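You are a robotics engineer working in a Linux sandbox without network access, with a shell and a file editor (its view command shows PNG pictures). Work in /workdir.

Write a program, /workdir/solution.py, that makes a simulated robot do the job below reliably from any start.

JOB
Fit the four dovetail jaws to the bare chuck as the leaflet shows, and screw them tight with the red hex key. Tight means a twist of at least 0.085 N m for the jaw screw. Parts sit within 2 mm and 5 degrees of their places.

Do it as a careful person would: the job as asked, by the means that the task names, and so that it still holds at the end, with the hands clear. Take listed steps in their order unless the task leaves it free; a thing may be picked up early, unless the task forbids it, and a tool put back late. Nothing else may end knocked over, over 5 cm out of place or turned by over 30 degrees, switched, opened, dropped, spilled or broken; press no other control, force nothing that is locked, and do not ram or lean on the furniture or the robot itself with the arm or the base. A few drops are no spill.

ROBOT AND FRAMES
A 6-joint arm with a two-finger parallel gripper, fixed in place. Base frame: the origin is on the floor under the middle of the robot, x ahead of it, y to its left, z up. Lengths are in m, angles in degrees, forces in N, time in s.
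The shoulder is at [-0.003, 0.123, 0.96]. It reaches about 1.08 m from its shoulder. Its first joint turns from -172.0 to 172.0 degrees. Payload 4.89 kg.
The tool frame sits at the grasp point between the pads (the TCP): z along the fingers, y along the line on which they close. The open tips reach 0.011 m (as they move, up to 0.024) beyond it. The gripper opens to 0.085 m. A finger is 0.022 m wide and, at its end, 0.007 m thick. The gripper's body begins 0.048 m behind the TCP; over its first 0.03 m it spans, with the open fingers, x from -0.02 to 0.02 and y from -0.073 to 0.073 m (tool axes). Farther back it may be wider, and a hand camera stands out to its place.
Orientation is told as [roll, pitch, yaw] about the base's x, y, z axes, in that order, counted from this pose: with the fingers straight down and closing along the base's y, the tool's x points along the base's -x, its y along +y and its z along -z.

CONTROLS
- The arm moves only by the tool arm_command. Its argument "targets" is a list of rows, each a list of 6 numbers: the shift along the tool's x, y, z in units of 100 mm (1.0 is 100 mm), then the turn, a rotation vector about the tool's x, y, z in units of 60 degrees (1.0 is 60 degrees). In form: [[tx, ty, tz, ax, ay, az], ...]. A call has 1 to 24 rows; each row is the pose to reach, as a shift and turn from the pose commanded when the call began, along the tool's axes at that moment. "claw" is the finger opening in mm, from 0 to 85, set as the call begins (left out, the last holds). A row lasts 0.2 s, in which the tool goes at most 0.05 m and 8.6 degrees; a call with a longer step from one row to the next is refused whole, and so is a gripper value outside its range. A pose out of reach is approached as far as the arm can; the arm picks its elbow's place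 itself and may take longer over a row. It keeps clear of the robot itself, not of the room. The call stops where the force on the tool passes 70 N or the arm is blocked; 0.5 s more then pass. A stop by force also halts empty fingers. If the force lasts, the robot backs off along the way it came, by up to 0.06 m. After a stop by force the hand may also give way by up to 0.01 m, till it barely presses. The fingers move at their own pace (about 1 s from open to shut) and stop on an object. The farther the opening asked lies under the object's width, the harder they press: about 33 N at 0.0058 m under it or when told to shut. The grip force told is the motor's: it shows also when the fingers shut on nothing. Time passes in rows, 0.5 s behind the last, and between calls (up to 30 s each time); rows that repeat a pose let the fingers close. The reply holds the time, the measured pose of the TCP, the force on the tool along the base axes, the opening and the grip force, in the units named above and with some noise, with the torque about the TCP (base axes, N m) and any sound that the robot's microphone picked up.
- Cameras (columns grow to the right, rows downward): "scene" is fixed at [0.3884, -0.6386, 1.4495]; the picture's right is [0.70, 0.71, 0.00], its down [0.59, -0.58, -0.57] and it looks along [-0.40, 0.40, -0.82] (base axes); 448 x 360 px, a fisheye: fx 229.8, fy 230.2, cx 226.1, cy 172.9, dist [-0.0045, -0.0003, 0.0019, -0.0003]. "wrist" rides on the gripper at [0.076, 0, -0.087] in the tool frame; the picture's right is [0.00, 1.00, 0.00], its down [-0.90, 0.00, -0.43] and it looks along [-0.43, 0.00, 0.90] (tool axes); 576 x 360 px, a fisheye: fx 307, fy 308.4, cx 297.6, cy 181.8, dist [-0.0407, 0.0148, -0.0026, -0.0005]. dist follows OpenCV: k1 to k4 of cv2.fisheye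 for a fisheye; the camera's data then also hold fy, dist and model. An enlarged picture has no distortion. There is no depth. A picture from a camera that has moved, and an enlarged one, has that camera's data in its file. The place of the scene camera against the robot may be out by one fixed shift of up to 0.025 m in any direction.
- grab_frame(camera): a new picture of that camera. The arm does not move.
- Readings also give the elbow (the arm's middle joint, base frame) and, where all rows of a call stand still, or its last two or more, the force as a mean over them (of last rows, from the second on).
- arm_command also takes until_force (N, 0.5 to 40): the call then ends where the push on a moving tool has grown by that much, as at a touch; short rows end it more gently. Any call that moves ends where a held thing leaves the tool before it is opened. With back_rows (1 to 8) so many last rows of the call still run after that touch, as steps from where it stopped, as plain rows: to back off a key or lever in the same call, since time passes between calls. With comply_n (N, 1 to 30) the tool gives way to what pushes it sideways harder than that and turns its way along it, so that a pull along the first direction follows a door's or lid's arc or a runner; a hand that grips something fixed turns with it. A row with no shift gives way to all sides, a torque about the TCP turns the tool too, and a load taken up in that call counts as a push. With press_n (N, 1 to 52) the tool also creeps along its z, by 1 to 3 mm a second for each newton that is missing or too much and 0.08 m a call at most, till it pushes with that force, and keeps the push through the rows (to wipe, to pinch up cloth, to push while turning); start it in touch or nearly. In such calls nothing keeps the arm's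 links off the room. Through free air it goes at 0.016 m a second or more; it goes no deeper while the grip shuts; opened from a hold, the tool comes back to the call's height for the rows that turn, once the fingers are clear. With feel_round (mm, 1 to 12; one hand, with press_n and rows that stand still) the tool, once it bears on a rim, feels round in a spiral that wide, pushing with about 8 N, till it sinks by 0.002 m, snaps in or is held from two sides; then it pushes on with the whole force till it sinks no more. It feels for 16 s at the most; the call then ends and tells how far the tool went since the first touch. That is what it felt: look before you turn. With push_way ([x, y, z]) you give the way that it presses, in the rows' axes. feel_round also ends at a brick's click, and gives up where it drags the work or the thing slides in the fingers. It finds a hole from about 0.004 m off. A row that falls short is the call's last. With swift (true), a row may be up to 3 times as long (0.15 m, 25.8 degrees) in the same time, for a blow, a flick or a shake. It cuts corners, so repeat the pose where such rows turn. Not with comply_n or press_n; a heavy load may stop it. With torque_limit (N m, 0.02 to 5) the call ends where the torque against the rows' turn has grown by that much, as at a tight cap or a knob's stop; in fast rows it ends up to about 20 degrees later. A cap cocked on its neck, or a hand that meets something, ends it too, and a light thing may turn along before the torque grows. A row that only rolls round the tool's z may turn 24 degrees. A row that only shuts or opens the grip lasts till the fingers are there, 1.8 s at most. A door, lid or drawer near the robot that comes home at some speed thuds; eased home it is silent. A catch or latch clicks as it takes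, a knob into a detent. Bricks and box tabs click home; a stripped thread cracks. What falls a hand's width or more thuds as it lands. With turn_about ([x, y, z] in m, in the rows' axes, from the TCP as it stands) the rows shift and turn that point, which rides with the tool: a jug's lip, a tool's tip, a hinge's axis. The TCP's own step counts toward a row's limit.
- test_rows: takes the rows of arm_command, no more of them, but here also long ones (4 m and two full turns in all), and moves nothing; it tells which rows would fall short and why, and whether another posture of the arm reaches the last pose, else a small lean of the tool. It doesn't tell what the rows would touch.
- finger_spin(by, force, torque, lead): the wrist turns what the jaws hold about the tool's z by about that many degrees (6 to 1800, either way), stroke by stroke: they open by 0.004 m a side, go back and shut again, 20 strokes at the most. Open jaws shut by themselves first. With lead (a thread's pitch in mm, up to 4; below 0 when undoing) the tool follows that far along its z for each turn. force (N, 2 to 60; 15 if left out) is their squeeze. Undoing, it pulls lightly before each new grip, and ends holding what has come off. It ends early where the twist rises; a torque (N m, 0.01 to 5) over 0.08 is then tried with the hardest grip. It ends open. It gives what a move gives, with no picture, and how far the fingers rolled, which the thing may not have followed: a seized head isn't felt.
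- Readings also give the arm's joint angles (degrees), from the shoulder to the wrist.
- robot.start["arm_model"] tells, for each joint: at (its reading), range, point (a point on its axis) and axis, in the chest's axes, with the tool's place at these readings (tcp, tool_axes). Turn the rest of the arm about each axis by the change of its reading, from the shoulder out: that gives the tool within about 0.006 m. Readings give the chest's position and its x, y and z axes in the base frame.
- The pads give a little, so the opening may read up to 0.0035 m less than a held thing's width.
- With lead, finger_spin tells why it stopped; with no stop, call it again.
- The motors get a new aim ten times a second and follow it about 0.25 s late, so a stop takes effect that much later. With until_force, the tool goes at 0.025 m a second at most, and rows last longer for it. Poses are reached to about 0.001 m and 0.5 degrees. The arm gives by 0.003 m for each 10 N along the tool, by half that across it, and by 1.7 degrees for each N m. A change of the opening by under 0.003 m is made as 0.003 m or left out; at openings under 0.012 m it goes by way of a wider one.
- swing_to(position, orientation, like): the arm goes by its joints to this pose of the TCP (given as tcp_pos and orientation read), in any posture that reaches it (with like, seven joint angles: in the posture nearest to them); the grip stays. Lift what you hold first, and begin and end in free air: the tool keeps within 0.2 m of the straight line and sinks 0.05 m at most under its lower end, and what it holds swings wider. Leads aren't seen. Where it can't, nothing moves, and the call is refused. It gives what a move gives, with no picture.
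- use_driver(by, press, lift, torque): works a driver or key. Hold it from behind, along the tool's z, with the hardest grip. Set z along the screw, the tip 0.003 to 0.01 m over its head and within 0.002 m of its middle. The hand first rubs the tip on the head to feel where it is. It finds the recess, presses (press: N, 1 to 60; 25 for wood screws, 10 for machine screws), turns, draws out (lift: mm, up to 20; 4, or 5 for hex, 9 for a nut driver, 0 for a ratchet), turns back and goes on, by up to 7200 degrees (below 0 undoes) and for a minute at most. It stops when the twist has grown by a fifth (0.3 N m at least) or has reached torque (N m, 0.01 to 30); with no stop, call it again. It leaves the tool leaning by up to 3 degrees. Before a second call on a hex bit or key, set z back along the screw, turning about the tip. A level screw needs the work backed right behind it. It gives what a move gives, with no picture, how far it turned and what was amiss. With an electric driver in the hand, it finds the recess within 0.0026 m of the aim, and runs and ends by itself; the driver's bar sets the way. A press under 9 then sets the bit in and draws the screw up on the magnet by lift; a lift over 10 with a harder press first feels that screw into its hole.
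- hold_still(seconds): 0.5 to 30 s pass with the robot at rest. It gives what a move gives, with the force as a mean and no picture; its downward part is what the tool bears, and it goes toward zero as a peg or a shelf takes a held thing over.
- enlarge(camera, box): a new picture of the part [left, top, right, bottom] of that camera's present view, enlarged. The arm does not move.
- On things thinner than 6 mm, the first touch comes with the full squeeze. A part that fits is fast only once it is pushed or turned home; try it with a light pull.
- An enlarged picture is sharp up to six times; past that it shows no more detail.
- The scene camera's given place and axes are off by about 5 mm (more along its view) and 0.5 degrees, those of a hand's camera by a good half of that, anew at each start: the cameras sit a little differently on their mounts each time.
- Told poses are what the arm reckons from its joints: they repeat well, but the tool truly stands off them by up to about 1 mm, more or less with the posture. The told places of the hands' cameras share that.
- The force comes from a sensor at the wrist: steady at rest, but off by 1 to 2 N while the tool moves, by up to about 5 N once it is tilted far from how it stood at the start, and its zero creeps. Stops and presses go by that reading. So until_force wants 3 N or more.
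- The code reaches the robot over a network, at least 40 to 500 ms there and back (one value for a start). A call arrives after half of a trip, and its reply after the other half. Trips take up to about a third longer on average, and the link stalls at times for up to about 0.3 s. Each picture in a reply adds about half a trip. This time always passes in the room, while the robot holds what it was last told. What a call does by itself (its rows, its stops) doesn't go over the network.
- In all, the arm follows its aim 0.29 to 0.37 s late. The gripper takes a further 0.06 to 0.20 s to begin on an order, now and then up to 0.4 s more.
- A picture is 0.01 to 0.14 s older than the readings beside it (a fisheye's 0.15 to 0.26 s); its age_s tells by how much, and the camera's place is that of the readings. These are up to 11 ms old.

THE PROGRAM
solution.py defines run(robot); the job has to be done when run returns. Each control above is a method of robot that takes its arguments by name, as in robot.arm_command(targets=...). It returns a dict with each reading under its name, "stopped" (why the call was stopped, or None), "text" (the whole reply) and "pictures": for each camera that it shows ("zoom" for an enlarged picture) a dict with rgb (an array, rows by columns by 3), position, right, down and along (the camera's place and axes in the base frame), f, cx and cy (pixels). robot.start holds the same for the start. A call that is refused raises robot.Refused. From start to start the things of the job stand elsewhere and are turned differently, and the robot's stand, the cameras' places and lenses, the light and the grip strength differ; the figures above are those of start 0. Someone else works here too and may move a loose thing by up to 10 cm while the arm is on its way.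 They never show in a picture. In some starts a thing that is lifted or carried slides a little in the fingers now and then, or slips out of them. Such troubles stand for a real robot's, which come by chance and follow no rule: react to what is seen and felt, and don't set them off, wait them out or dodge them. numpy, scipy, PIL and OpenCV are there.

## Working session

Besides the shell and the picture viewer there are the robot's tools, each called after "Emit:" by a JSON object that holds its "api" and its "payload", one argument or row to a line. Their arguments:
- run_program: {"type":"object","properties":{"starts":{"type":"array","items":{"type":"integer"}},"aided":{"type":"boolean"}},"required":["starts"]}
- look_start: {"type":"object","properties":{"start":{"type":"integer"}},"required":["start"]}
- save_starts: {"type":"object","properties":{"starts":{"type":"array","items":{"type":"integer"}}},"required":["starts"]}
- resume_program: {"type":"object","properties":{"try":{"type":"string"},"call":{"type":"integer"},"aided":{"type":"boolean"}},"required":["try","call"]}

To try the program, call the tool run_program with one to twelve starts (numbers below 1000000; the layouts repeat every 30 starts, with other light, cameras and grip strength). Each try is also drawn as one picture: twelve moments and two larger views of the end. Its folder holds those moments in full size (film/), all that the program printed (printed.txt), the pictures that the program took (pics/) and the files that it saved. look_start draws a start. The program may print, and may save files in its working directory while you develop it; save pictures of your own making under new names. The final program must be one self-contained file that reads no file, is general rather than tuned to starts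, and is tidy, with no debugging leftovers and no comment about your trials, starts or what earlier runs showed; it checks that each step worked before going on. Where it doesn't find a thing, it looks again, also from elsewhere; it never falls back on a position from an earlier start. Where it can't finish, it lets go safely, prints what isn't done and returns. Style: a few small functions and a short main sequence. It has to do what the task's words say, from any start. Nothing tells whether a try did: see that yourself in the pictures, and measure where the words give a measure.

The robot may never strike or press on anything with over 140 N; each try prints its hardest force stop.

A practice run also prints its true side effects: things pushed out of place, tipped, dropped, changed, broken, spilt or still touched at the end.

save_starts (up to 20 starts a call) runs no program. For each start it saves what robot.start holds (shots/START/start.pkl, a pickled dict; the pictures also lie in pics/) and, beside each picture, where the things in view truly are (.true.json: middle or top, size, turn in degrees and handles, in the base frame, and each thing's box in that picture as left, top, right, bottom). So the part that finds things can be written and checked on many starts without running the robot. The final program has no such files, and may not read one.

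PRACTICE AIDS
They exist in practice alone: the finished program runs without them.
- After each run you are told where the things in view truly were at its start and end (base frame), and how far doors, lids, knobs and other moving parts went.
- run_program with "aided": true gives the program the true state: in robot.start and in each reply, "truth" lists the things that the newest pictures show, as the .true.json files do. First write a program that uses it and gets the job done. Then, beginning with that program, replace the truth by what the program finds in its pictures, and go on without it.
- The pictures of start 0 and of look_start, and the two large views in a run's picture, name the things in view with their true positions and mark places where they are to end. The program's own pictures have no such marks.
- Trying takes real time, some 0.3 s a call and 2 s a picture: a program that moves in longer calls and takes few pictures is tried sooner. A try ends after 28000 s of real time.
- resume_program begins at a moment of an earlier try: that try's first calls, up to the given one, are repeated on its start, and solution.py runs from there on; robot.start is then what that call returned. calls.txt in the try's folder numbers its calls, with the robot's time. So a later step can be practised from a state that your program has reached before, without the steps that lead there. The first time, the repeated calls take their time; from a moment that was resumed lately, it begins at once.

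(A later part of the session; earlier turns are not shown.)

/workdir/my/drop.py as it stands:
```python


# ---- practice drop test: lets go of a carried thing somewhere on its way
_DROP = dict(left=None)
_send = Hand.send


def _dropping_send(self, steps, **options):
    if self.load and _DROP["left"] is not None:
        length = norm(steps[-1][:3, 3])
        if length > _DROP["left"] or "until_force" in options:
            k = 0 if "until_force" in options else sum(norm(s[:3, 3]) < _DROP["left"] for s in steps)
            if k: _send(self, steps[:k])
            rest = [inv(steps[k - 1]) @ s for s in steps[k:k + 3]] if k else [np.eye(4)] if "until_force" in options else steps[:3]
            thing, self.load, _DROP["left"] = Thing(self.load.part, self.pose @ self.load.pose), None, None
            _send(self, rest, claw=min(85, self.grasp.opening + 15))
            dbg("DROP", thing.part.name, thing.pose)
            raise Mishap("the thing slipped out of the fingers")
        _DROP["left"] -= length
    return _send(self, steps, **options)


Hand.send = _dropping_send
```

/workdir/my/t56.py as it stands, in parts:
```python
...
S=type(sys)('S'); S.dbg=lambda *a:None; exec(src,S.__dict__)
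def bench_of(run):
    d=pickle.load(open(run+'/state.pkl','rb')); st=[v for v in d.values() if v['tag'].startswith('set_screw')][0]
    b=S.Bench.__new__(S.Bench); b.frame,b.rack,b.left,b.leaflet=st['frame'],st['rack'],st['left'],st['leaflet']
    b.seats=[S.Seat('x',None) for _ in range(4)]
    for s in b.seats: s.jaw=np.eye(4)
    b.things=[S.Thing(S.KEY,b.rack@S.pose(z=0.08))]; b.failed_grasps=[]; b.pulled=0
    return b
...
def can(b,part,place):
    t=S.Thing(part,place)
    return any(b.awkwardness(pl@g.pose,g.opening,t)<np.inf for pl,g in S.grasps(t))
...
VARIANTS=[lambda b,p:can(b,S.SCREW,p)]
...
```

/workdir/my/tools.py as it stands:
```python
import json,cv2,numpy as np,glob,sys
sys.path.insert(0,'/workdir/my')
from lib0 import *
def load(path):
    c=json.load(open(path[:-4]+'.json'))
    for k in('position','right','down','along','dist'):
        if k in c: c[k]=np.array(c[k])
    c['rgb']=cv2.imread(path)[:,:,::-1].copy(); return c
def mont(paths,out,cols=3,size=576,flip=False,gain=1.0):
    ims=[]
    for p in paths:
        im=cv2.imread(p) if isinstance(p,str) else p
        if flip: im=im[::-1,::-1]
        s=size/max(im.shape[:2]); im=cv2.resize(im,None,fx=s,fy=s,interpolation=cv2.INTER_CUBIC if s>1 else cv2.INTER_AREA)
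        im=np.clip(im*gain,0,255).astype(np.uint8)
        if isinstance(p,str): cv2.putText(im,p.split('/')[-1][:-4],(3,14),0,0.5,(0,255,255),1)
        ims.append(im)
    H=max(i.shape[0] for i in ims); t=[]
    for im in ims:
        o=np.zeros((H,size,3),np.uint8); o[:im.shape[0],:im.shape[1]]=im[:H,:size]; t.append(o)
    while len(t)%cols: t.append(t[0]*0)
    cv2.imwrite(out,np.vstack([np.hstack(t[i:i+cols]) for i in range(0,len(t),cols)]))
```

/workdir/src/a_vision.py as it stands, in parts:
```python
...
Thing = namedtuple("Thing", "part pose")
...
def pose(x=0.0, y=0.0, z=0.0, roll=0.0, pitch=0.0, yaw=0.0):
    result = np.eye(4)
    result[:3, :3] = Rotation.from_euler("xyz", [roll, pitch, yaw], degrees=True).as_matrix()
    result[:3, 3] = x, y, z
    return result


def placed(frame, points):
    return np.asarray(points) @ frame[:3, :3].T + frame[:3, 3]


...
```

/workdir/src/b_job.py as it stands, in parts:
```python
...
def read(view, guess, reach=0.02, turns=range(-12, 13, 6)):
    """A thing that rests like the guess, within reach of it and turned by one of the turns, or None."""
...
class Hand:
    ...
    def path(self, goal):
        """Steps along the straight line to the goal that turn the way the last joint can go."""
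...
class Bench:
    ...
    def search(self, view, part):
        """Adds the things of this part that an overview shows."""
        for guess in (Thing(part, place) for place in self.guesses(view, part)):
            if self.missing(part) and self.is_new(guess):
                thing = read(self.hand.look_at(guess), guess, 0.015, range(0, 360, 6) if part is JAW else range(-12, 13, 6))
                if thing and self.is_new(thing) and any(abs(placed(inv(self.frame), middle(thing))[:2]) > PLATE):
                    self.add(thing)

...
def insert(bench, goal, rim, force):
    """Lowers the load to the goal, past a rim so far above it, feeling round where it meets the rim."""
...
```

Emit:
{"api": "run_program", "payload": {
  "starts": [86,89,83,91,93,94],
  "aided": true
}}

```text
start 86: the program ran to its end; ended at 1961 s after 776 calls; force stops 0; side effects: none; picture: runs/038_start86/film.png
truly, at the start (base frame, m): dovetail jaw middle [0.487, 0.053, 0.753], turned 118.0 degrees; dovetail jaw middle [0.533, 0.154, 0.753], turned 122.0 degrees; dovetail jaw middle [0.632, 0.254, 0.753], turned -51.0 degrees; dovetail jaw middle [0.762, 0.271, 0.753], turned 117.0 degrees
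truly, at the end (base frame, m): dovetail jaw middle [0.647, 0.125, 0.829], turned 179.0 degrees; dovetail jaw middle [0.713, 0.125, 0.829], turned 0.0 degrees; dovetail jaw middle [0.68, 0.092, 0.829], turned -90.0 degrees; dovetail jaw middle [0.68, 0.157, 0.829], turned 90.0 degrees; jaw screw middle [0.567, -0.028, 0.774], turned 169.0 degrees; jaw screw middle [0.702, -0.055, 0.774], turned 169.0 degrees; jaw screw middle [0.688, -0.009, 0.749], turned -134.0 degrees; jaw screw middle [0.679, 0.086, 0.827], turned 124.0 degrees; red hex key middle [0.756, -0.064, 0.797], turned -101.0 degrees; screw rack middle [0.658, -0.045, 0.758], turned -101.0 degrees; cherry egg cup middle [0.605, -0.15, 0.76], turned -90.0 degrees; address label middle [0.75, -0.2, 0.815], turned -90.0 degrees; chuck jaws leaflet middle [0.984, 0.132, 0.873], turned -97.0 degrees; miniature volcano bowl middle [0.52, -0.15, 0.751], turned -70.0 degrees; label feeder middle [0.776, -0.2, 0.777], turned -90.0 degrees; walnut napkin ring middle [0.605, -0.235, 0.756], turned -90.0 degrees
truly, parts that move: postal carton left bottom flap turns from 90 (shut) to 0 (open) degrees: 0 at the start, 0 to 0 on the way, 0 at the end; postal carton left wall turns from 90 (shut) to 0 (open) degrees: 2 at the start, 2 to 2 on the way, 2 at the end; postal carton left top flap turns from 90 (shut) to 0 (open) degrees: 0 at the start, 0 to 0 on the way, 0 at the end; postal carton front bottom flap turns from 90 (shut) to 0 (open) degrees: 0 at the start, 0 to 0 on the way, 0 at the end; postal carton front top flap turns from 90 (shut) to 0 (open) degrees: 0 at the start, 0 to 0 on the way, 0 at the end
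Trying again: the thing slipped out of the fingers.
Trying again: the screw did not go in.
Trying again: the screw slipped out of the fingers.
Trying again: the screw did not go in.

start 89: the program ran to its end; ended at 2019 s after 952 calls; force stops 0; side effects: none; picture: runs/038_start89/film.png
truly, at the start (base frame, m): dovetail jaw middle [0.845, 0.062, 0.753], turned 66.0 degrees; dovetail jaw middle [0.582, 0.255, 0.753], turned -72.0 degrees; dovetail jaw middle [0.511, 0.092, 0.753], turned 2.0 degrees; dovetail jaw middle [0.58, 0.112, 0.753], turned -130.0 degrees
truly, at the end (base frame, m): dovetail jaw middle [0.68, 0.108, 0.829], turned 90.0 degrees; dovetail jaw middle [0.68, 0.042, 0.829], turned -90.0 degrees; dovetail jaw middle [0.648, 0.075, 0.829], turned 180.0 degrees; dovetail jaw middle [0.713, 0.075, 0.829], turned 1.0 degrees; jaw screw middle [0.641, 0.075, 0.827], turned 149.0 degrees; jaw screw middle [0.719, 0.075, 0.827], turned 91.0 degrees; jaw screw middle [0.68, 0.114, 0.827], turned 30.0 degrees; jaw screw middle [0.68, 0.036, 0.827], turned -61.0 degrees; red hex key middle [0.699, -0.108, 0.797], turned -103.0 degrees; screw rack middle [0.602, -0.086, 0.758], turned -103.0 degrees; cherry egg cup middle [0.605, -0.2, 0.76], turned -90.0 degrees; miniature volcano bowl middle [0.52, -0.2, 0.751], turned -70.0 degrees; address label middle [0.75, -0.25, 0.815], turned -90.0 degrees; chuck jaws leaflet middle [1.008, 0.044, 0.873], turned -88.0 degrees; label feeder middle [0.776, -0.25, 0.777], turned -90.0 degrees; walnut napkin ring middle [0.605, -0.285, 0.756], turned -90.0 degrees
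truly, parts that move: postal carton left wall turns from 90 (shut) to 0 (open) degrees: 2 at the start, 2 to 2 on the way, 2 at the end; postal carton left top flap turns from 90 (shut) to 0 (open) degrees: 0 at the start, 0 to 0 on the way, 0 at the end; postal carton left bottom flap turns from 90 (shut) to 0 (open) degrees: 0 at the start, 0 to 0 on the way, 0 at the end; postal carton front bottom flap turns from 90 (shut) to 0 (open) degrees: 0 at the start, 0 to 0 on the way, 0 at the end
Trying again: the fingers did not close on the jaw.
Trying again: the thing slipped out of the fingers.
Trying again: the thing slipped out of the fingers.
Trying again: the thing slipped out of the fingers.
Trying again: the thing slipped out of the fingers.

start 83: the program ran to its end; ended at 2623 s after 1060 calls; force stops 0; side effects: none; picture: runs/038_start83/film.png
truly, at the start (base frame, m): dovetail jaw middle [0.547, 0.037, 0.753], turned 9.0 degrees; dovetail jaw middle [0.578, 0.216, 0.753], turned -153.0 degrees; dovetail jaw middle [0.703, 0.298, 0.753], turned -121.0 degrees; dovetail jaw middle [0.841, 0.184, 0.753], turned 69.0 degrees; jaw screw middle [0.596, -0.101, 0.774], turned -173.0 degrees; miniature volcano bowl middle [0.52, -0.2, 0.751], turned -70.0 degrees; cherry egg cup middle [0.605, -0.2, 0.76], turned -90.0 degrees; purpleheart ring box middle [0.52, -0.285, 0.76], turned -90.0 degrees; walnut napkin ring middle [0.605, -0.285, 0.756], turned -90.0 degrees; screw rack middle [0.688, -0.09, 0.758], turned -83.0 degrees; red hex key middle [0.787, -0.079, 0.797], turned -83.0 degrees; address label middle [0.75, -0.25, 0.815], turned -90.0 degrees; label feeder middle [0.776, -0.25, 0.777], turned -90.0 degrees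; postal carton left bottom flap middle [0.545, -0.42, 0.748], turned to 0.0 degrees (shut 90.0, open 0.0); postal carton left wall middle [0.63, -0.42, 0.748], turned to 2.0 degrees (shut 90.0, open 0.0)
truly, at the end (base frame, m): dovetail jaw middle [0.713, 0.075, 0.829], turned 1.0 degrees; dovetail jaw middle [0.68, 0.042, 0.829], turned -89.0 degrees; dovetail jaw middle [0.647, 0.075, 0.829], turned -180.0 degrees; dovetail jaw middle [0.68, 0.108, 0.829], turned 90.0 degrees; jaw screw middle [0.692, 0.038, 0.83], turned 92.0 degrees; jaw screw middle [0.68, 0.114, 0.827], turned -59.0 degrees; jaw screw middle [0.699, -0.008, 0.749], turned 58.0 degrees; jaw screw middle [0.68, 0.036, 0.827], turned 118.0 degrees; red hex key middle [0.788, -0.078, 0.797], turned -83.0 degrees; screw rack middle [0.689, -0.089, 0.758], turned -83.0 degrees; cherry egg cup middle [0.605, -0.2, 0.76], turned -90.0 degrees; miniature volcano bowl middle [0.52, -0.2, 0.751], turned -70.0 degrees; address label middle [0.75, -0.25, 0.815], turned -90.0 degrees; label feeder middle [0.776, -0.25, 0.777], turned -90.0 degrees; walnut napkin ring middle [0.605, -0.285, 0.756], turned -90.0 degrees; purpleheart ring box middle [0.52, -0.285, 0.76], turned -90.0 degrees
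truly, parts that move: postal carton left bottom flap turns from 90 (shut) to 0 (open) degrees: 0 at the start, 0 to 0 on the way, 0 at the end; postal carton left wall turns from 90 (shut) to 0 (open) degrees: 2 at the start, 2 to 2 on the way, 2 at the end; postal carton left top flap turns from 90 (shut) to 0 (open) degrees: 0 at the start, 0 to 0 on the way, 0 at the end; postal carton front bottom flap turns from 90 (shut) to 0 (open) degrees: 0 at the start, 0 to 0 on the way, 0 at the end; postal carton front top flap turns from 90 (shut) to 0 (open) degrees: 0 at the start, 0 to 0 on the way, 0 at the end
Trying again: the thing slipped out of the fingers.
Trying again: the screw did not go in.
Trying again: the thing slipped out of the fingers.
Trying again: the thing slipped out of the fingers.

start 91: the program ran to its end; ended at 2559 s after 1074 calls; force stops 0; side effects: none; picture: runs/038_start91/film.png
truly, at the start (base frame, m): dovetail jaw middle [0.715, 0.231, 0.753], turned 86.0 degrees; dovetail jaw middle [0.511, 0.319, 0.753], turned -45.0 degrees; dovetail jaw middle [0.538, 0.214, 0.753], turned -28.0 degrees; dovetail jaw middle [0.814, 0.185, 0.753], turned 30.0 degrees
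truly, at the end (base frame, m): dovetail jaw middle [0.68, 0.108, 0.829], turned 90.0 degrees; dovetail jaw middle [0.647, 0.075, 0.829], turned -180.0 degrees; dovetail jaw middle [0.68, 0.042, 0.829], turned -89.0 degrees; dovetail jaw middle [0.713, 0.075, 0.829], turned 0.0 degrees; jaw screw middle [0.719, 0.075, 0.827], turned -4.0 degrees; jaw screw middle [0.68, 0.114, 0.827], turned -98.0 degrees; jaw screw middle [0.67, -0.025, 0.744], turned 97.0 degrees; jaw screw middle [0.68, 0.036, 0.827], turned 88.0 degrees; screw rack middle [0.697, -0.057, 0.758], turned -84.0 degrees; red hex key middle [0.796, -0.047, 0.797], turned -84.0 degrees; cherry egg cup middle [0.605, -0.2, 0.76], turned -90.0 degrees; miniature volcano bowl middle [0.52, -0.2, 0.751], turned -70.0 degrees; address label middle [0.75, -0.25, 0.815], turned -90.0 degrees; chuck jaws leaflet middle [0.984, -0.011, 0.873], turned -85.0 degrees; label feeder middle [0.776, -0.25, 0.777], turned -90.0 degrees; walnut napkin ring middle [0.605, -0.285, 0.756], turned -90.0 degrees
truly, parts that move: postal carton left bottom flap turns from 90 (shut) to 0 (open) degrees: 0 at the start, 0 to 0 on the way, 0 at the end; postal carton left wall turns from 90 (shut) to 0 (open) degrees: 2 at the start, 2 to 2 on the way, 2 at the end; postal carton left top flap turns from 90 (shut) to 0 (open) degrees: 0 at the start, 0 to 0 on the way, 0 at the end; postal carton front top flap turns from 90 (shut) to 0 (open) degrees: 0 at the start, 0 to 0 on the way, 0 at the end; postal carton front bottom flap turns from 90 (shut) to 0 (open) degrees: 0 at the start, 0 to 0 on the way, 0 at the end
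Trying again: the thing slipped out of the fingers.
Trying again: the thing slipped out of the fingers.
Trying again: the thing slipped out of the fingers.

start 93: the program ran to its end; ended at 1850 s after 864 calls; force stops 0; side effects: none; picture: runs/038_start93/film.png
truly, at the start (base frame, m): dovetail jaw middle [0.685, -0.046, 0.753], turned 101.0 degrees; dovetail jaw middle [0.658, 0.232, 0.753], turned -116.0 degrees; dovetail jaw middle [0.992, 0.078, 0.753], turned 14.0 degrees; dovetail jaw middle [0.815, 0.234, 0.753], turned -141.0 degrees
truly, at the end (base frame, m): dovetail jaw middle [0.83, 0.107, 0.829], turned 90.0 degrees; dovetail jaw middle [0.83, 0.042, 0.829], turned -90.0 degrees; dovetail jaw middle [0.798, 0.075, 0.829], turned -180.0 degrees; dovetail jaw middle [0.863, 0.075, 0.829], turned 1.0 degrees; jaw screw middle [0.793, 0.08, 0.829], turned -174.0 degrees; jaw screw middle [0.869, 0.075, 0.827], turned -167.0 degrees; jaw screw middle [0.83, 0.114, 0.827], turned 5.0 degrees; jaw screw middle [0.83, 0.036, 0.827], turned 103.0 degrees; red hex key middle [0.991, -0.035, 0.797], turned -78.0 degrees; screw rack middle [0.893, -0.055, 0.758], turned -78.0 degrees; chuck jaws leaflet middle [1.13, 0.084, 0.873], turned -90.0 degrees; cherry egg cup middle [0.755, -0.2, 0.76], turned -90.0 degrees; address label middle [0.9, -0.25, 0.815], turned -90.0 degrees; label feeder middle [0.926, -0.25, 0.777], turned -90.0 degrees; miniature volcano bowl middle [0.67, -0.2, 0.751], turned -70.0 degrees
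truly, parts that move: postal carton left bottom flap turns from 90 (shut) to 0 (open) degrees: 0 at the start, 0 to 0 on the way, 0 at the end; postal carton left wall turns from 90 (shut) to 0 (open) degrees: 2 at the start, 2 to 2 on the way, 2 at the end; postal carton front bottom flap turns from 90 (shut) to 0 (open) degrees: 0 at the start, 0 to 0 on the way, 0 at the end; postal carton left top flap turns from 90 (shut) to 0 (open) degrees: 0 at the start, 0 to 0 on the way, 0 at the end; postal carton front top flap turns from 90 (shut) to 0 (open) degrees: 0 at the start, 0 to 0 on the way, 0 at the end
Trying again: the thing slipped out of the fingers.
Trying again: the thing slipped out of the fingers.
Trying again: the thing slipped out of the fingers.
Trying again: the thing slipped out of the fingers.

start 94: the program ran to its end; ended at 1850 s after 836 calls; force stops 0; side effects: none; picture: runs/038_start94/film.png
truly, at the start (base frame, m): dovetail jaw middle [0.77, 0.229, 0.753], turned 154.0 degrees; dovetail jaw middle [0.898, 0.094, 0.753], turned -26.0 degrees; dovetail jaw middle [0.658, 0.094, 0.753], turned -5.0 degrees; dovetail jaw middle [0.583, 0.242, 0.753], turned -11.0 degrees; purpleheart ring box middle [0.62, -0.285, 0.76], turned -90.0 degrees; miniature volcano bowl middle [0.62, -0.2, 0.751], turned -70.0 degrees
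truly, at the end (base frame, m): dovetail jaw middle [0.78, 0.108, 0.829], turned 90.0 degrees; dovetail jaw middle [0.747, 0.075, 0.829], turned -180.0 degrees; dovetail jaw middle [0.813, 0.075, 0.829], turned 0.0 degrees; dovetail jaw middle [0.78, 0.043, 0.829], turned -90.0 degrees; jaw screw middle [0.819, 0.075, 0.827], turned -180.0 degrees; jaw screw middle [0.776, -0.015, 0.744], turned 145.0 degrees; jaw screw middle [0.78, 0.114, 0.827], turned -119.0 degrees; jaw screw middle [0.78, 0.036, 0.827], turned 90.0 degrees; red hex key middle [0.787, -0.049, 0.797], turned -81.0 degrees; screw rack middle [0.688, -0.066, 0.758], turned -81.0 degrees; cherry egg cup middle [0.705, -0.2, 0.76], turned -90.0 degrees; miniature volcano bowl middle [0.62, -0.2, 0.751], turned -70.0 degrees; address label middle [0.85, -0.25, 0.815], turned -90.0 degrees; chuck jaws leaflet middle [1.104, 0.089, 0.873], turned -89.0 degrees; label feeder middle [0.876, -0.25, 0.777], turned -90.0 degrees; walnut napkin ring middle [0.705, -0.285, 0.756], turned -90.0 degrees
truly, parts that move: postal carton left wall turns from 90 (shut) to 0 (open) degrees: 2 at the start, 2 to 2 on the way, 2 at the end; postal carton left top flap turns from 90 (shut) to 0 (open) degrees: 0 at the start, 0 to 0 on the way, 0 at the end; postal carton left bottom flap turns from 90 (shut) to 0 (open) degrees: 0 at the start, 0 to 0 on the way, 0 at the end; postal carton front bottom flap turns from 90 (shut) to 0 (open) degrees: 0 at the start, 0 to 0 on the way, 0 at the end
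Trying again: the thing slipped out of the fingers.
Trying again: the thing slipped out of the fingers.
Trying again: the thing slipped out of the fingers.
Trying again: no screw can be grasped.
Trying again: no screw can be grasped.
Trying again: no screw can be grasped.
Trying again: no screw can be grasped.
```

```bash
cd /workdir; python3 my/t55.py 038 | cut -c1-240
```

```text
===== 038_start83

195 DROP at [  30. -109.] z0.886 -> [  38 -109  799]t78 [  38 -108  744]t78 : s1 Hs P37.3 park s1 Hs P26.6 park s1 Hs P22.1 stuc stuc stuc !382in park s1 Hs P21.1 P1.84 STEP P1.85
505 DROP at [   5. -110.] z0.885 -> [ 19 -83 749]t180 : s20 P1.85 STEP P1.86
717 DROP at [-22. -88.] z0.885 -> [ 12 -37 830]t78 [ 19 -83 749]t180 : s40 DEFE
===== 038_start86

181 DROP at [  4. -66.] z0.885 -> [ -4 -41 830]t75 : s20 P1.78 stuc stuc stuc !375in s20 P1.78 !565fingers s20 P1.78 stuc stuc stuc !759in DEFE
===== 038_start89

216 DROP at [-14. -92.] z0.886 -> [   8 -125  744]t78 [   8 -126  799]t79 : s1 Hs P39.1 park s1 Hs P22.6 P1.79 STEP P1.79
392 DROP at [-50. -84.] z0.885 -> [-48 -79 749]t0 : s20 Hd P21.4 P1.79 STEP P1.80
645 DROP at [ -69. -100.] z0.885 -> [-67 -99 749]t0 : s1 Hs P15.7 P1.79 STEP P1.80
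771 DROP at [-91. -56.] z0.885 -> [-69 -36 744]t78 : s1 Hs P38.0 park s2 Hs P22.6 P1.79 STEP
===== 038_start91

205 DROP at [ -0. -38.] z0.868 -> [  18 -132  830]t0 [-10 -99 744]t78 : STEP P1.84
235 DROP at [  9. -55.] z0.885 -> [-10 -99 744]t78 : s20 P1.84 STEP P1.85
445 DROP at [ 17. -27.] z0.884 -> [ 80   6 744]t77 [ 80   7 744]t78 : s1 Hs s1 Hs P26.3 s20 P1.85 STEP s40 DEFE
===== 038_start93

212 DROP at [  58. -110.] z0.887 -> [  0 -38 875]t2 [  55 -106  779]t0 : s1 Hs P6.35 STEP P1.84
293 DROP at [ 33. -53.] z0.886 -> [ 80 -53 744]t78 [ 79 -52 799]t78 : s1 Hs P34.6 park s1 Hs P21.5 P1.83 STEP P1.84
473 DROP at [39. -0.] z0.869 -> [-40   1 875]t0 [-37   6 829]t66 : STEP P1.85
504 DROP at [-39.  -1.] z0.869 -> [-37   6 829]t66 : s40 DEFE
===== 038_start94

189 DROP at [  0. -40.] z0.868 -> [ -92 -142  829]t0 [-88 -64 744]t78 : STEP P1.85
224 DROP at [-59. -77.] z0.886 -> [-88 -64 744]t78 [-88 -64 799]t78 : s1 Hs P22.7 P1.85 STEP P1.86
344 DROP at [-19. -50.] z0.885 -> [ -4 -90 744]t78 : s1 Hs UNGR P1.86 STEP UNGR Pinf !416grasped s20 Hd UNGR Pinf !597grasped s20 Hd UNGR Pinf !779grasped s2 Hs UNGR Pinf !833grasped DEFE
```

```bash
cd /workdir; grep -E '^## (5[0-9][0-9]|6[0-8][0-9]) ' runs/038_start83/log.txt | grep -E "study" | cut -c1-130; grep -E '^(5[0-4][0-9]) (gra|enl)' runs/038_start83/log.txt | cut -c1-30 | tr '\n' ' '; echo; grep -E '^## (2[3-9][0-9]|3[0-9][0-9]|4[01][0-9]) ' runs/038_start91/log.txt | grep -E "study" | cut -c1-130; grep -E '^(2[3-7][0-9]) (gra)' runs/038_start91/log.txt | cut -c1-8 | tr '\n' ' '; grep calibrate runs/038_start{83,91}/log.txt; cat my/pv.py
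```

```text
## 543 t1084 study screw 0.744 (0.700 -0.008 0.747) 0.724 <699.1 -8.0 750.4 -2.0 -2.2 1.4> 3.007 0.732
## 550 t1107 study screw 0.455 (0.691 -0.087 0.776) 0.689 <688.7 -90.0 780.1 8.5 30.0 -121.5> 31.091 0.763
## 557 t1132 study screw 0.426 (0.735 -0.083 0.777) 0.684 <739.9 -81.2 766.8 173.1 31.5 -165.2> 147.811 0.765
## 564 t1155 study screw 0.501 (0.728 0.005 0.751) 0.325 <734.8 5.0 740.5 -171.7 55.9 -162.9> 123.716 0.737
## 570 t1173 study screw 0.497 (0.633 0.075 0.744) 0.259 <629.8 84.9 750.8 -163.1 57.6 -76.2> 120.871 0.747
## 577 t1196 study screw 0.485 (0.628 0.064 0.770) 0.275 <630.8 50.5 770.2 154.5 84.1 74.8> 95.328 0.765
## 584 t1220 study screw 0.761 (0.699 -0.008 0.744) 0.720 <699.6 -8.8 750.9 3.5 1.4 2.0> 3.764 0.733
## 590 t1239 study screw 0.547 (0.520 -0.175 0.738) 0.541 <523.6 -173.6 740.3 -174.0 6.7 -179.4> 170.963 0.740
## 597 t1264 study screw 0.595 (0.592 -0.065 0.748) 0.403 <582.9 -66.6 746.7 -47.9 89.6 138.7> 89.747 0.742
## 605 t1296 study screw 0.294 (0.811 -0.047 0.789) 0.251 <811.0 -37.4 782.6 30.2 83.9 123.4> 84.738 0.777
## 613 t1329 study screw 0.532 (0.731 0.143 0.757) 0.349 <730.0 144.1 752.3 5.5 -5.6 -2.0> 7.858 0.734
## 619 t1350 study screw 0.515 (0.665 0.119 0.745) 0.363 <672.5 122.8 742.0 169.7 57.7 -168.5> 121.741 0.738
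## 625 t1369 study screw 0.459 (0.534 -0.185 0.776) 0.324 <536.1 -192.9 776.7 -179.8 59.7 101.0> 120.270 0.773
## 631 t1389 study screw 0.509 (0.615 -0.182 0.745) 0.361 <604.8 -183.1 735.8 -177.9 69.6 -2.6> 110.370 0.731
## 637 t1410 study screw 0.423 (0.648 0.134 0.803) 0.242 <657.4 137.6 799.7 -151.2 82.9 -116.3> 96.235 0.795
## 644 t1434 study screw 0.528 (0.609 -0.062 0.754) 0.212 <600.6 -63.4 755.0 169.4 80.9 -1.7> 98.894 0.750
## 650 t1455 study screw 0.495 (0.630 0.005 0.757) 0.358 <629.6 5.6 753.3 -6.1 -4.5 0.4> 7.580 0.735
## 657 t1480 study screw 0.537 (0.689 -0.053 0.765) 0.247 <679.2 -53.9 753.3 -121.2 86.3 62.9> 91.938 0.749
## 665 t1508 study screw 0.582 (0.789 -0.076 0.779) 0.466 <787.0 -77.9 770.3 178.5 -3.5 -177.7> 176.151 0.770
## 672 t1532 study screw 0.547 (0.761 -0.043 0.758) 0.308 <771.5 -44.0 740.8 164.2 70.4 173.4> 108.830 0.736
502 enl {'camera': 'wrist', 'b 506 gra {'camera': 'wrist'} ja 508 enl {'camera': 'wrist', 'b 511 gra {'camera': 'wrist'} ja 512 enl {'camera': 'wrist', 'b 513 enl {'camera': 'wrist', 'b 514 enl {'camera': 'wrist', 'b 515 enl {'camera': 'wrist', 'b 516 enl {'camera': 'wrist', 'b 517 enl {'camera': 'wrist', 'b 519 gra {'camera': 'wrist'} ja 520 enl {'camera': 'wrist', 'b 521 enl {'camera': 'wrist', 'b 522 enl {'camera': 'wrist', 'b 524 gra {'camera': 'wrist'} ja 525 enl {'camera': 'wrist', 'b 526 enl {'camera': 'wrist', 'b 527 enl {'camera': 'wrist', 'b 529 gra {'camera': 'wrist'} ja 530 enl {'camera': 'wrist', 'b 531 enl {'camera': 'wrist', 'b 532 enl {'camera': 'wrist', 'b 534 gra {'camera': 'wrist'} ja 535 enl {'camera': 'wrist', 'b 536 enl {'camera': 'wrist', 'b 537 enl {'camera': 'wrist', 'b 539 enl {'camera': 'wrist', 'b 541 enl {'camera': 'wrist', 'b 543 enl {'camera': 'wrist', 'b 545 enl {'camera': 'wrist', 'b 547 enl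 {'camera': 'wrist', 'b 
## 273 t421 study screw 0.635 (0.672 -0.023 0.750) 0.386 <680.0 -21.9 744.0 131.9 71.4 142.6> 102.318 0.739
## 280 t441 study screw 0.475 (0.723 -0.018 0.774) 0.250 <716.3 -20.5 767.9 170.1 82.1 -12.9> 97.761 0.763
## 287 t464 study screw 0.581 (0.799 -0.045 0.779) 0.425 <792.9 -50.3 773.3 -15.5 76.5 -163.7> 77.035 0.767
## 294 t486 study screw 0.507 (0.630 0.068 0.754) 0.289 <628.5 62.8 746.9 -176.7 53.6 102.4> 126.298 0.743
## 300 t503 study screw 0.513 (0.631 0.079 0.754) 0.261 <628.2 69.7 756.1 -178.4 56.8 88.6> 123.172 0.752
## 306 t522 study screw 0.454 (0.700 -0.055 0.774) 0.678 <703.3 -54.0 764.8 -166.9 29.3 -120.6> 148.096 0.763
## 313 t546 study screw 0.445 (0.720 0.003 0.748) 0.296 <713.1 3.7 748.1 174.1 59.8 -16.2> 120.023 0.744
## 320 t570 study screw 0.487 (0.728 0.004 0.744) 0.325 <734.6 3.8 741.0 176.0 59.2 179.8> 120.699 0.737
## 328 t599 study screw 0.526 (0.731 0.143 0.756) 0.344 <729.1 147.3 745.7 168.2 64.0 -90.0> 115.421 0.742
## 335 t621 study screw 0.494 (0.631 0.067 0.752) 0.263 <629.7 58.1 751.1 48.7 82.5 -33.1> 85.078 0.746
## 341 t639 study screw 0.567 (0.596 -0.032 0.751) 0.207 <604.2 -30.4 748.6 179.4 85.6 -165.9> 94.391 0.744
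## 347 t655 study screw 0.488 (0.665 0.117 0.740) 0.269 <672.1 124.6 752.0 -0.4 61.7 35.0> 61.701 0.741
## 353 t672 study screw 0.451 (0.533 -0.185 0.777) 0.295 <534.8 -192.6 779.7 -169.8 54.4 109.2> 124.995 0.776
## 361 t697 study screw 0.356 (0.681 0.013 0.801) 0.126 <687.2 16.6 783.6 -173.7 59.9 -178.4> 119.926 0.780
## 367 t714 study screw 0.392 (0.647 0.134 0.805) 0.163 <649.1 140.2 811.2 3.1 59.5 73.6> 59.565 0.800
## 374 t736 study screw 0.559 (0.886 0.197 0.753) 0.254 <891.8 199.3 758.6 -6.0 71.4 12.5> 71.502 0.750
## 380 t755 study screw 0.521 (0.529 -0.177 0.737) 0.393 <521.0 -174.0 741.2 13.2 62.3 -170.4> 63.106 0.731
## 387 t778 study screw 0.493 (0.631 0.004 0.760) 0.336 <629.1 4.8 741.1 177.6 -2.4 178.8> 176.560 0.741
## 394 t799 study screw 0.507 (0.710 -0.020 0.755) 0.221 <719.1 -18.8 757.8 163.8 84.0 179.3> 95.805 0.753
## 400 t815 study screw 0.541 (0.783 -0.012 0.749) 0.236 <788.0 -10.7 750.6 1.1 68.9 17.9> 68.930 0.742
236 gra  241 gra  249 gra  254 gra  259 gra  264 gra  runs/038_start83/log.txt:## 15 t23 calibrate 0.761 <680.0 74.9 818.0 0.0 0.0 0.0> <3.9 -0.9 -0.1 -0.3 -0.1 0.2>
runs/038_start91/log.txt:## 15 t20 calibrate 0.762 <679.9 74.3 818.0 0.0 0.0 -0.1> <0.8 -1.5 -4.0 0.0 -0.1 0.1>
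import sys,re,os,glob
sys.path.insert(0,'/workdir/my')
from tools import *
def picmap(run):
    calls=[int(l.split()[0]) for l in open(run+'/log.txt') if re.match(r'\d+ (enl|gra)',l)]
    pics=[p for p in sorted(glob.glob(run+'/pics/*.png'),key=lambda p:int(os.path.basename(p).split('_')[0])) if not os.path.basename(p).startswith('000')]
    return dict(zip(calls,pics[-len(calls):]))
def rundir(r): return glob.glob('/workdir/runs/'+r+'*')[0] if not '_' in r else '/workdir/runs/'+r
if __name__=='__main__':
    # pv.py cols size run:a-b run:c,d
    cols,size=int(sys.argv[1]),int(sys.argv[2]); ims=[]
    for spec in sys.argv[3:]:
        r,cs=spec.split(':'); m=picmap(rundir(r))
        for c in cs.split(','):
            a,b=(c.split('-')*2)[:2] if '-' in c else (c,c)
            for k in m:
                if int(a)<=k<=int(b):
                    im=cv2.imread(m[k]); im=np.clip(im*(110/max(60,im.mean())),0,255).astype(np.uint8); cv2.putText(im,f"{r.split('start')[-1]}:{k}",(4,26),0,0.9,(0,255,255),2); ims.append(im)
    mont(ims,'/workdir/my/v.png',cols=cols,size=size)
```

```bash
cd /workdir; python3 my/pv.py 4 320 038_start83:539-543,517 038_start91:269-273,247
```

```text
(no output)
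```

View /workdir/my/v.png

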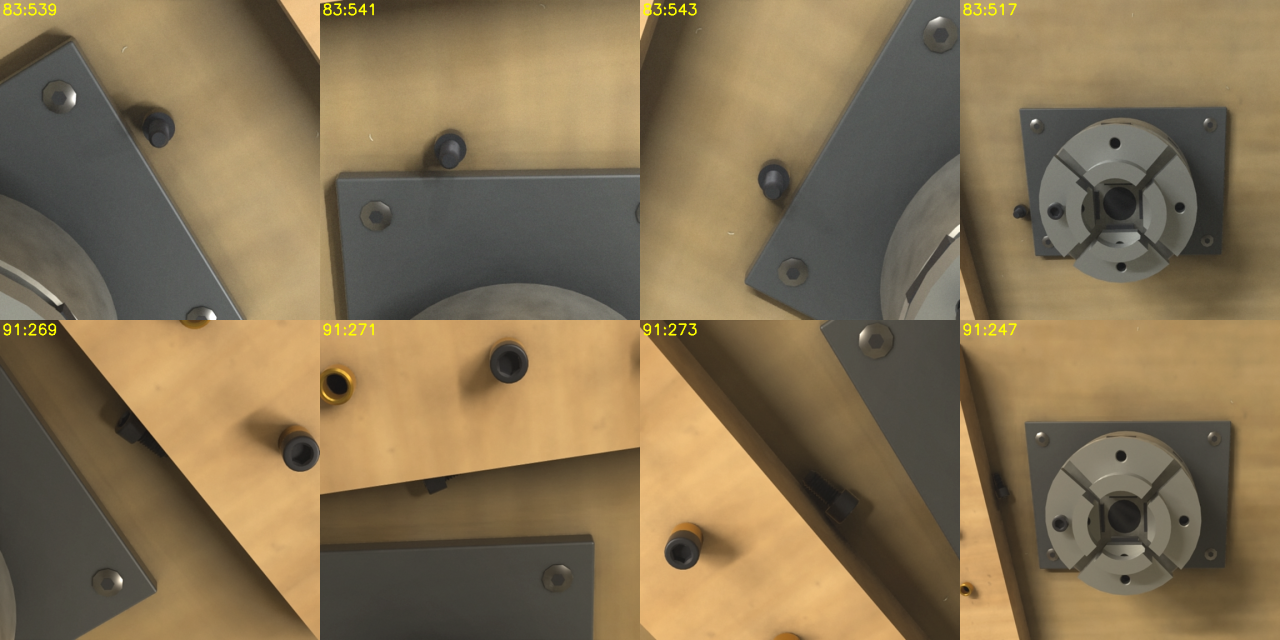

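```bash
cd /workdir; python3 - <<'E'
import re,glob,numpy as np
for f in sorted(glob.glob('runs/*/log.txt')):
    L=open(f).read().split('\n'); chuck=None
    for i,l in enumerate(L):
        m=re.match(r'## (\d+) t\d+ calibrate \S+ <([^>]*)>',l)
        if m: chuck=np.array(m[2].split(),float)[:3]/1000
        if re.match(r'## .*MISHAP the screw slipped',l) and chuck is not None:
            ps=[np.array(eval(re.search(r' p(\[[^]]*\])',q)[1])) for q in L[max(0,i-6):i] if re.search(r' p\[',q)][-2:]
            seen=set()
            for q in L[i:i+75]:
                if re.match(r'\d+ (enl|gra)',q): seen|={(a,t) for a,t in re.findall(r'screw (\[[^]]*\]) y\S+ t(\d+)',q) if int(t)>12 or abs(eval(a)[2]-0.774)>0.001 and abs(eval(a)[2]-0.827)>0.001}
            print(f[5:17],l.split()[1],[np.round((p-chuck*[1,1,0])*1000).astype(int).tolist() for p in ps],[f"{np.round((np.array(eval(a))-chuck*[1,1,0])*1000).astype(int)}t{t}" for a,t in list(seen)[:2]])
E
grep -l "screw slipped" runs/*/printed.txt | tr '\n' ' '
```

```text
020_start16/ 107 [[109, -125, 905], [31, -31, 905]] ['[   6 -210  834]t0', '[-89 129 744]t78']
020_start38/ 137 [[24, -179, 905], [-17, -71, 905]] ['[ -63 -176  833]t0', '[-109 -175  834]t0']
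025_start75/ 331 [[-23, -192, 905], [30, -39, 905]] ['[ -8 -92 744]t78', '[ -74 -197  829]t0']
027_start71/ 184 [[80, -192, 905], [26, -93, 904]] ['[  28 -189  829]t0', '[  38 -117  749]t0']
035_start85/ 460 [[-166, -80, 905], [-200, -73, 905]] ['[  -5 -163  826]t10', '[-201  -94  799]t78']
038_start86/ 565 [[28, -180, 905], [2, -52, 902]] ['[   8 -135  749]t180', '[ -2 -40 827]t18']
runs/025_start75/printed.txt runs/027_start71/printed.txt runs/028_start24/printed.txt runs/033_start24/printed.txt runs/035_start85/printed.txt runs/038_start86/printed.txt 
```

```bash
cd /workdir; cat my/t56.py; cat my/tools.py | head -40; nproc
```

```text
import sys,re,glob,pickle,numpy as np,time
from multiprocessing import Pool
src=open('/workdir/src/a_vision.py').read()+open('/workdir/src/b_job.py').read()
S=type(sys)('S'); S.dbg=lambda *a:None; exec(src,S.__dict__)
def bench_of(run):
    d=pickle.load(open(run+'/state.pkl','rb')); st=[v for v in d.values() if v['tag'].startswith('set_screw')][0]
    b=S.Bench.__new__(S.Bench); b.frame,b.rack,b.left,b.leaflet=st['frame'],st['rack'],st['left'],st['leaflet']
    b.seats=[S.Seat('x',None) for _ in range(4)]
    for s in b.seats: s.jaw=np.eye(4)
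    b.things=[S.Thing(S.KEY,b.rack@S.pose(z=0.08))]; b.failed_grasps=[]; b.pulled=0
    return b
def samples(b,n,seed):
    rng=np.random.default_rng(seed); out=[]
    while len(out)<n:
        x,y=rng.normal(-0.035,0.055),rng.normal(-0.09,0.045)
        p=S.placed(b.frame,(x,y,0)); rx,ry,_=S.placed(S.inv(b.rack),p)
        if np.hypot(x,y)<0.052 or (abs(rx)<0.037 and abs(ry-0.1)<0.127) or y<-0.2: continue
        on=abs(x)<0.055 and abs(y)<0.075
        if not on and abs(x)<0.062 and abs(y)<0.082: continue
        place=S.pose(*p,yaw=rng.uniform(0,360))@S.pose(pitch=78)@S.pose(yaw=rng.uniform(0,360))@S.pose(z=0.009)
        out.append((x,y,S.raised(place,S.BENCH_Z+0.008*on-S.SCREW_SHAPE.lowest(place))))
    return out
def can(b,part,place):
    t=S.Thing(part,place)
    return any(b.awkwardness(pl@g.pose,g.opening,t)<np.inf for pl,g in S.grasps(t))
def job(run):
    b=bench_of(run); out=[]
    for x,y,place in samples(b,14,hash(run[-2:])%1 + int(run[-2:])):
        r=[]
        for v in VARIANTS:
            r.append(bool(r and r[-1]) or v(b,place))
        out.append((x,y,*r))
    return out
def oblique():
    extra=[((0,0,-8),np.cos(np.radians(a))*S.Z+np.sin(np.radians(a))*np.array(l),w) for a,w in((30,19),(60,15)) for l in S.ring(1,0,0,range(0,360,45))]
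    return S.SCREW._replace(pinches=extra)
OB=oblique()
def v_nokey(b,place):
    k=b.things; b.things=[]; r=can(b,S.SCREW,place) or can(b,OB,place); b.things=k; return r
VARIANTS=[lambda b,p:can(b,S.SCREW,p)]
if __name__=='__main__':
    t=time.time()
    with Pool() as p: R=np.array(sum(p.map(job,sorted(glob.glob('runs/034*'))),[]),float)
    print(R[:,2:].mean(0),time.time()-t)
    print(np.round(R[R[:,-1]==0][:,:2]*1000).astype(int).tolist())
import json,cv2,numpy as np,glob,sys
sys.path.insert(0,'/workdir/my')
from lib0 import *
def load(path):
    c=json.load(open(path[:-4]+'.json'))
    for k in('position','right','down','along','dist'):
        if k in c: c[k]=np.array(c[k])
    c['rgb']=cv2.imread(path)[:,:,::-1].copy(); return c
def mont(paths,out,cols=3,size=576,flip=False,gain=1.0):
    ims=[]
    for p in paths:
        im=cv2.imread(p) if isinstance(p,str) else p
        if flip: im=im[::-1,::-1]
        s=size/max(im.shape[:2]); im=cv2.resize(im,None,fx=s,fy=s,interpolation=cv2.INTER_CUBIC if s>1 else cv2.INTER_AREA)
        im=np.clip(im*gain,0,255).astype(np.uint8)
        if isinstance(p,str): cv2.putText(im,p.split('/')[-1][:-4],(3,14),0,0.5,(0,255,255),1)
        ims.append(im)
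    H=max(i.shape[0] for i in ims); t=[]
    for im in ims:
        o=np.zeros((H,size,3),np.uint8); o[:im.shape[0],:im.shape[1]]=im[:H,:size]; t.append(o)
    while len(t)%cols: t.append(t[0]*0)
    cv2.imwrite(out,np.vstack([np.hstack(t[i:i+cols]) for i in range(0,len(t),cols)]))
2
```

```bash
cd /workdir; cat > my/t57.py <<'E'
import sys; sys.path.insert(0,'/workdir/my')
import t56
from t56 import *
def aside(d,along=0):
    def v(b,place):
        r,k=b.rack,b.things
        b.rack=S.pose(*(b.frame[:3,:3]@[-along,-d,0]))@r; b.things=[S.Thing(S.KEY,b.rack@S.pose(z=0.08))]
        ok=can(b,S.SCREW,place); b.rack,b.things=r,k; return ok
    return v
t56.VARIANTS[:]=[lambda b,p:can(b,S.SCREW,p),aside(0.02),aside(0.04)]
if __name__=='__main__':
    t=time.time()
    with Pool() as p: R=np.array(sum(p.map(t56.job,sorted(glob.glob('runs/034*'))),[]),float)
    print(R[:,2:].mean(0),time.time()-t)
    print(np.round(R[R[:,-1]==0][:,:2]*1000).astype(int).tolist())
    for r in sorted(glob.glob('runs/03[458]*')):
        try:
            b=bench_of(r); q=S.inv(b.frame)@b.rack; print(r[-7:],np.round(S.placed(q,[(0,-0.022,0),(0,0.222,0)])[:,:2]*1000).astype(int).tolist(),end='; ')
        except Exception as e: pass
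E
timeout 560 python3 my/t57.py
```

```text
[0.83571429 0.9        0.91428571] 71.56248927116394
[[-39, -53], [-17, -60], [-63, -32], [26, -88], [36, -43], [18, -61], [-17, -55], [-7, -57], [35, -188], [45, -82], [-64, -32], [-39, -51]]
start50 [[88, -148], [-156, -139]]; start51 [[135, -173], [-109, -191]]; start52 [[161, -203], [-83, -191]]; start53 [[128, -151], [-115, -178]]; start54 [[25, -192], [-219, -188]]; start55 [[69, -154], [-173, -186]]; start56 [[97, -193], [-143, -145]]; start57 [[40, -149], [-204, -138]]; start58 [[80, -123], [-164, -129]]; start59 [[40, -188], [-198, -133]]; start80 [[89, -148], [-155, -139]]; start81 [[134, -173], [-109, -192]]; start83 [[129, -151], [-114, -178]]; start85 [[69, -154], [-173, -185]]; start87 [[40, -149], [-203, -137]]; start88 [[80, -123], [-164, -129]]; start89 [[40, -186], [-198, -132]]; start83 [[128, -151], [-114, -178]]; start86 [[97, -193], [-143, -145]]; start89 [[41, -187], [-197, -132]]; start91 [[138, -119], [-104, -146]]; start93 [[180, -103], [-60, -147]]; start94 [[28, -122], [-213, -159]]; 
```

```bash
cd /workdir; cp -r src src_v9; cat my/mkresume.py; grep -n "pulled" src/*.py my/test_screws.py | cut -c1-170
```

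```text
import sys,pickle,numpy as np
# mkresume.py RUN CALL [dropkey] -> my/resume.py
d=pickle.load(open(f'/workdir/runs/{sys.argv[1]}/state.pkl','rb')); s=d[max(k for k in d if k<=int(sys.argv[2]))]
def f(v):
    if isinstance(v,np.ndarray): return f"np.array({v.tolist()})"
    if isinstance(v,(list,tuple)): return "["+",".join(f(x) for x in v)+"]"
    return repr(float(v)) if isinstance(v,(np.floating,float)) else repr(v.item() if isinstance(v,np.bool_) else v)
src=open('/workdir/my/drop.py').read()+"\nSTATE={"+",".join(f"{k!r}:{f(v)}" for k,v in s.items())+"}\n"+"""

def restore(robot):
    robot.start = robot.hold_still(seconds=0.5)
    hand = Hand(robot); hand.camera_error = STATE["error"]; hand.first = hand.look()
    overview, limits = Bench.overview, Bench.measure_limits
    Bench.overview = Bench.measure_limits = lambda *a: None
    bench = Bench(hand, raised(STATE["frame"], SLIDE_Z - BENCH_Z))
    Bench.overview, Bench.measure_limits = overview, limits
    bench.rack, bench.pulled, bench.left, bench.leaflet = STATE["rack"], STATE["pulled"], STATE["left"], STATE["leaflet"]
    bench.vacated = STATE.get("vacated", [])
    for seat, s in zip(bench.seats, STATE["seats"]): seat.jaw, seat.screwed, seat.tight = s
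    return bench

def step(bench, seat, check, action, drop=None):
    _DROP["left"] = drop
    try:
        persist(bench, seat, check, action); dbg("STEP OK", action.__name__, drop); return True
    except Defeat as d:
        dbg("DEFEAT", action.__name__, d); empty_hand(bench)

def drop_key(bench, far):
    def act(bench, _):
        fetch(bench, KEY, bench.rack)
        _DROP["left"] = far; _DROP["key"] = True
        bench.travel(pose(*placed(bench.frame, (-0.09, 0.11, 0.235)), yaw=heading(bench.frame[:, 0])) @ DOWN)
        bench.hand.touch(bench.hand.pose)
    _DROP.pop("key", None)
    step(bench, None, lambda *a: "key" in _DROP, act)
    return step(bench, None, key_is_back, put_key_back)

def _run(robot):
    bench = restore(robot)
"""+"".join("    "+l+"\n" for l in sys.argv[3].split(";;"))
open('/workdir/my/resume.py','w').write(src)
src/b_job.py:298:        self.things, self.failed_grasps, self.vacated, self.rack, self.pulled = [], [], [], None, 0.0
src/b_job.py:574:        elif bench.pulled < 0.04 and any(map(in_rack, bench.found(part))):
src/b_job.py:671:    bench.pulled += (inv(start) @ hand.pose)[0, 3]
src/b_job.py:780:    return bench.pulled < 0.01
src/b_job.py:784:    slide_rack(bench, -bench.pulled)
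src/z_debug.py:53:    _STATES[_T[1]] = dict(tag=tag, error=bench.hand.camera_error, frame=bench.frame, rack=bench.rack, pulled=bench.pulled, left=bench.left, leaflet=benc
```

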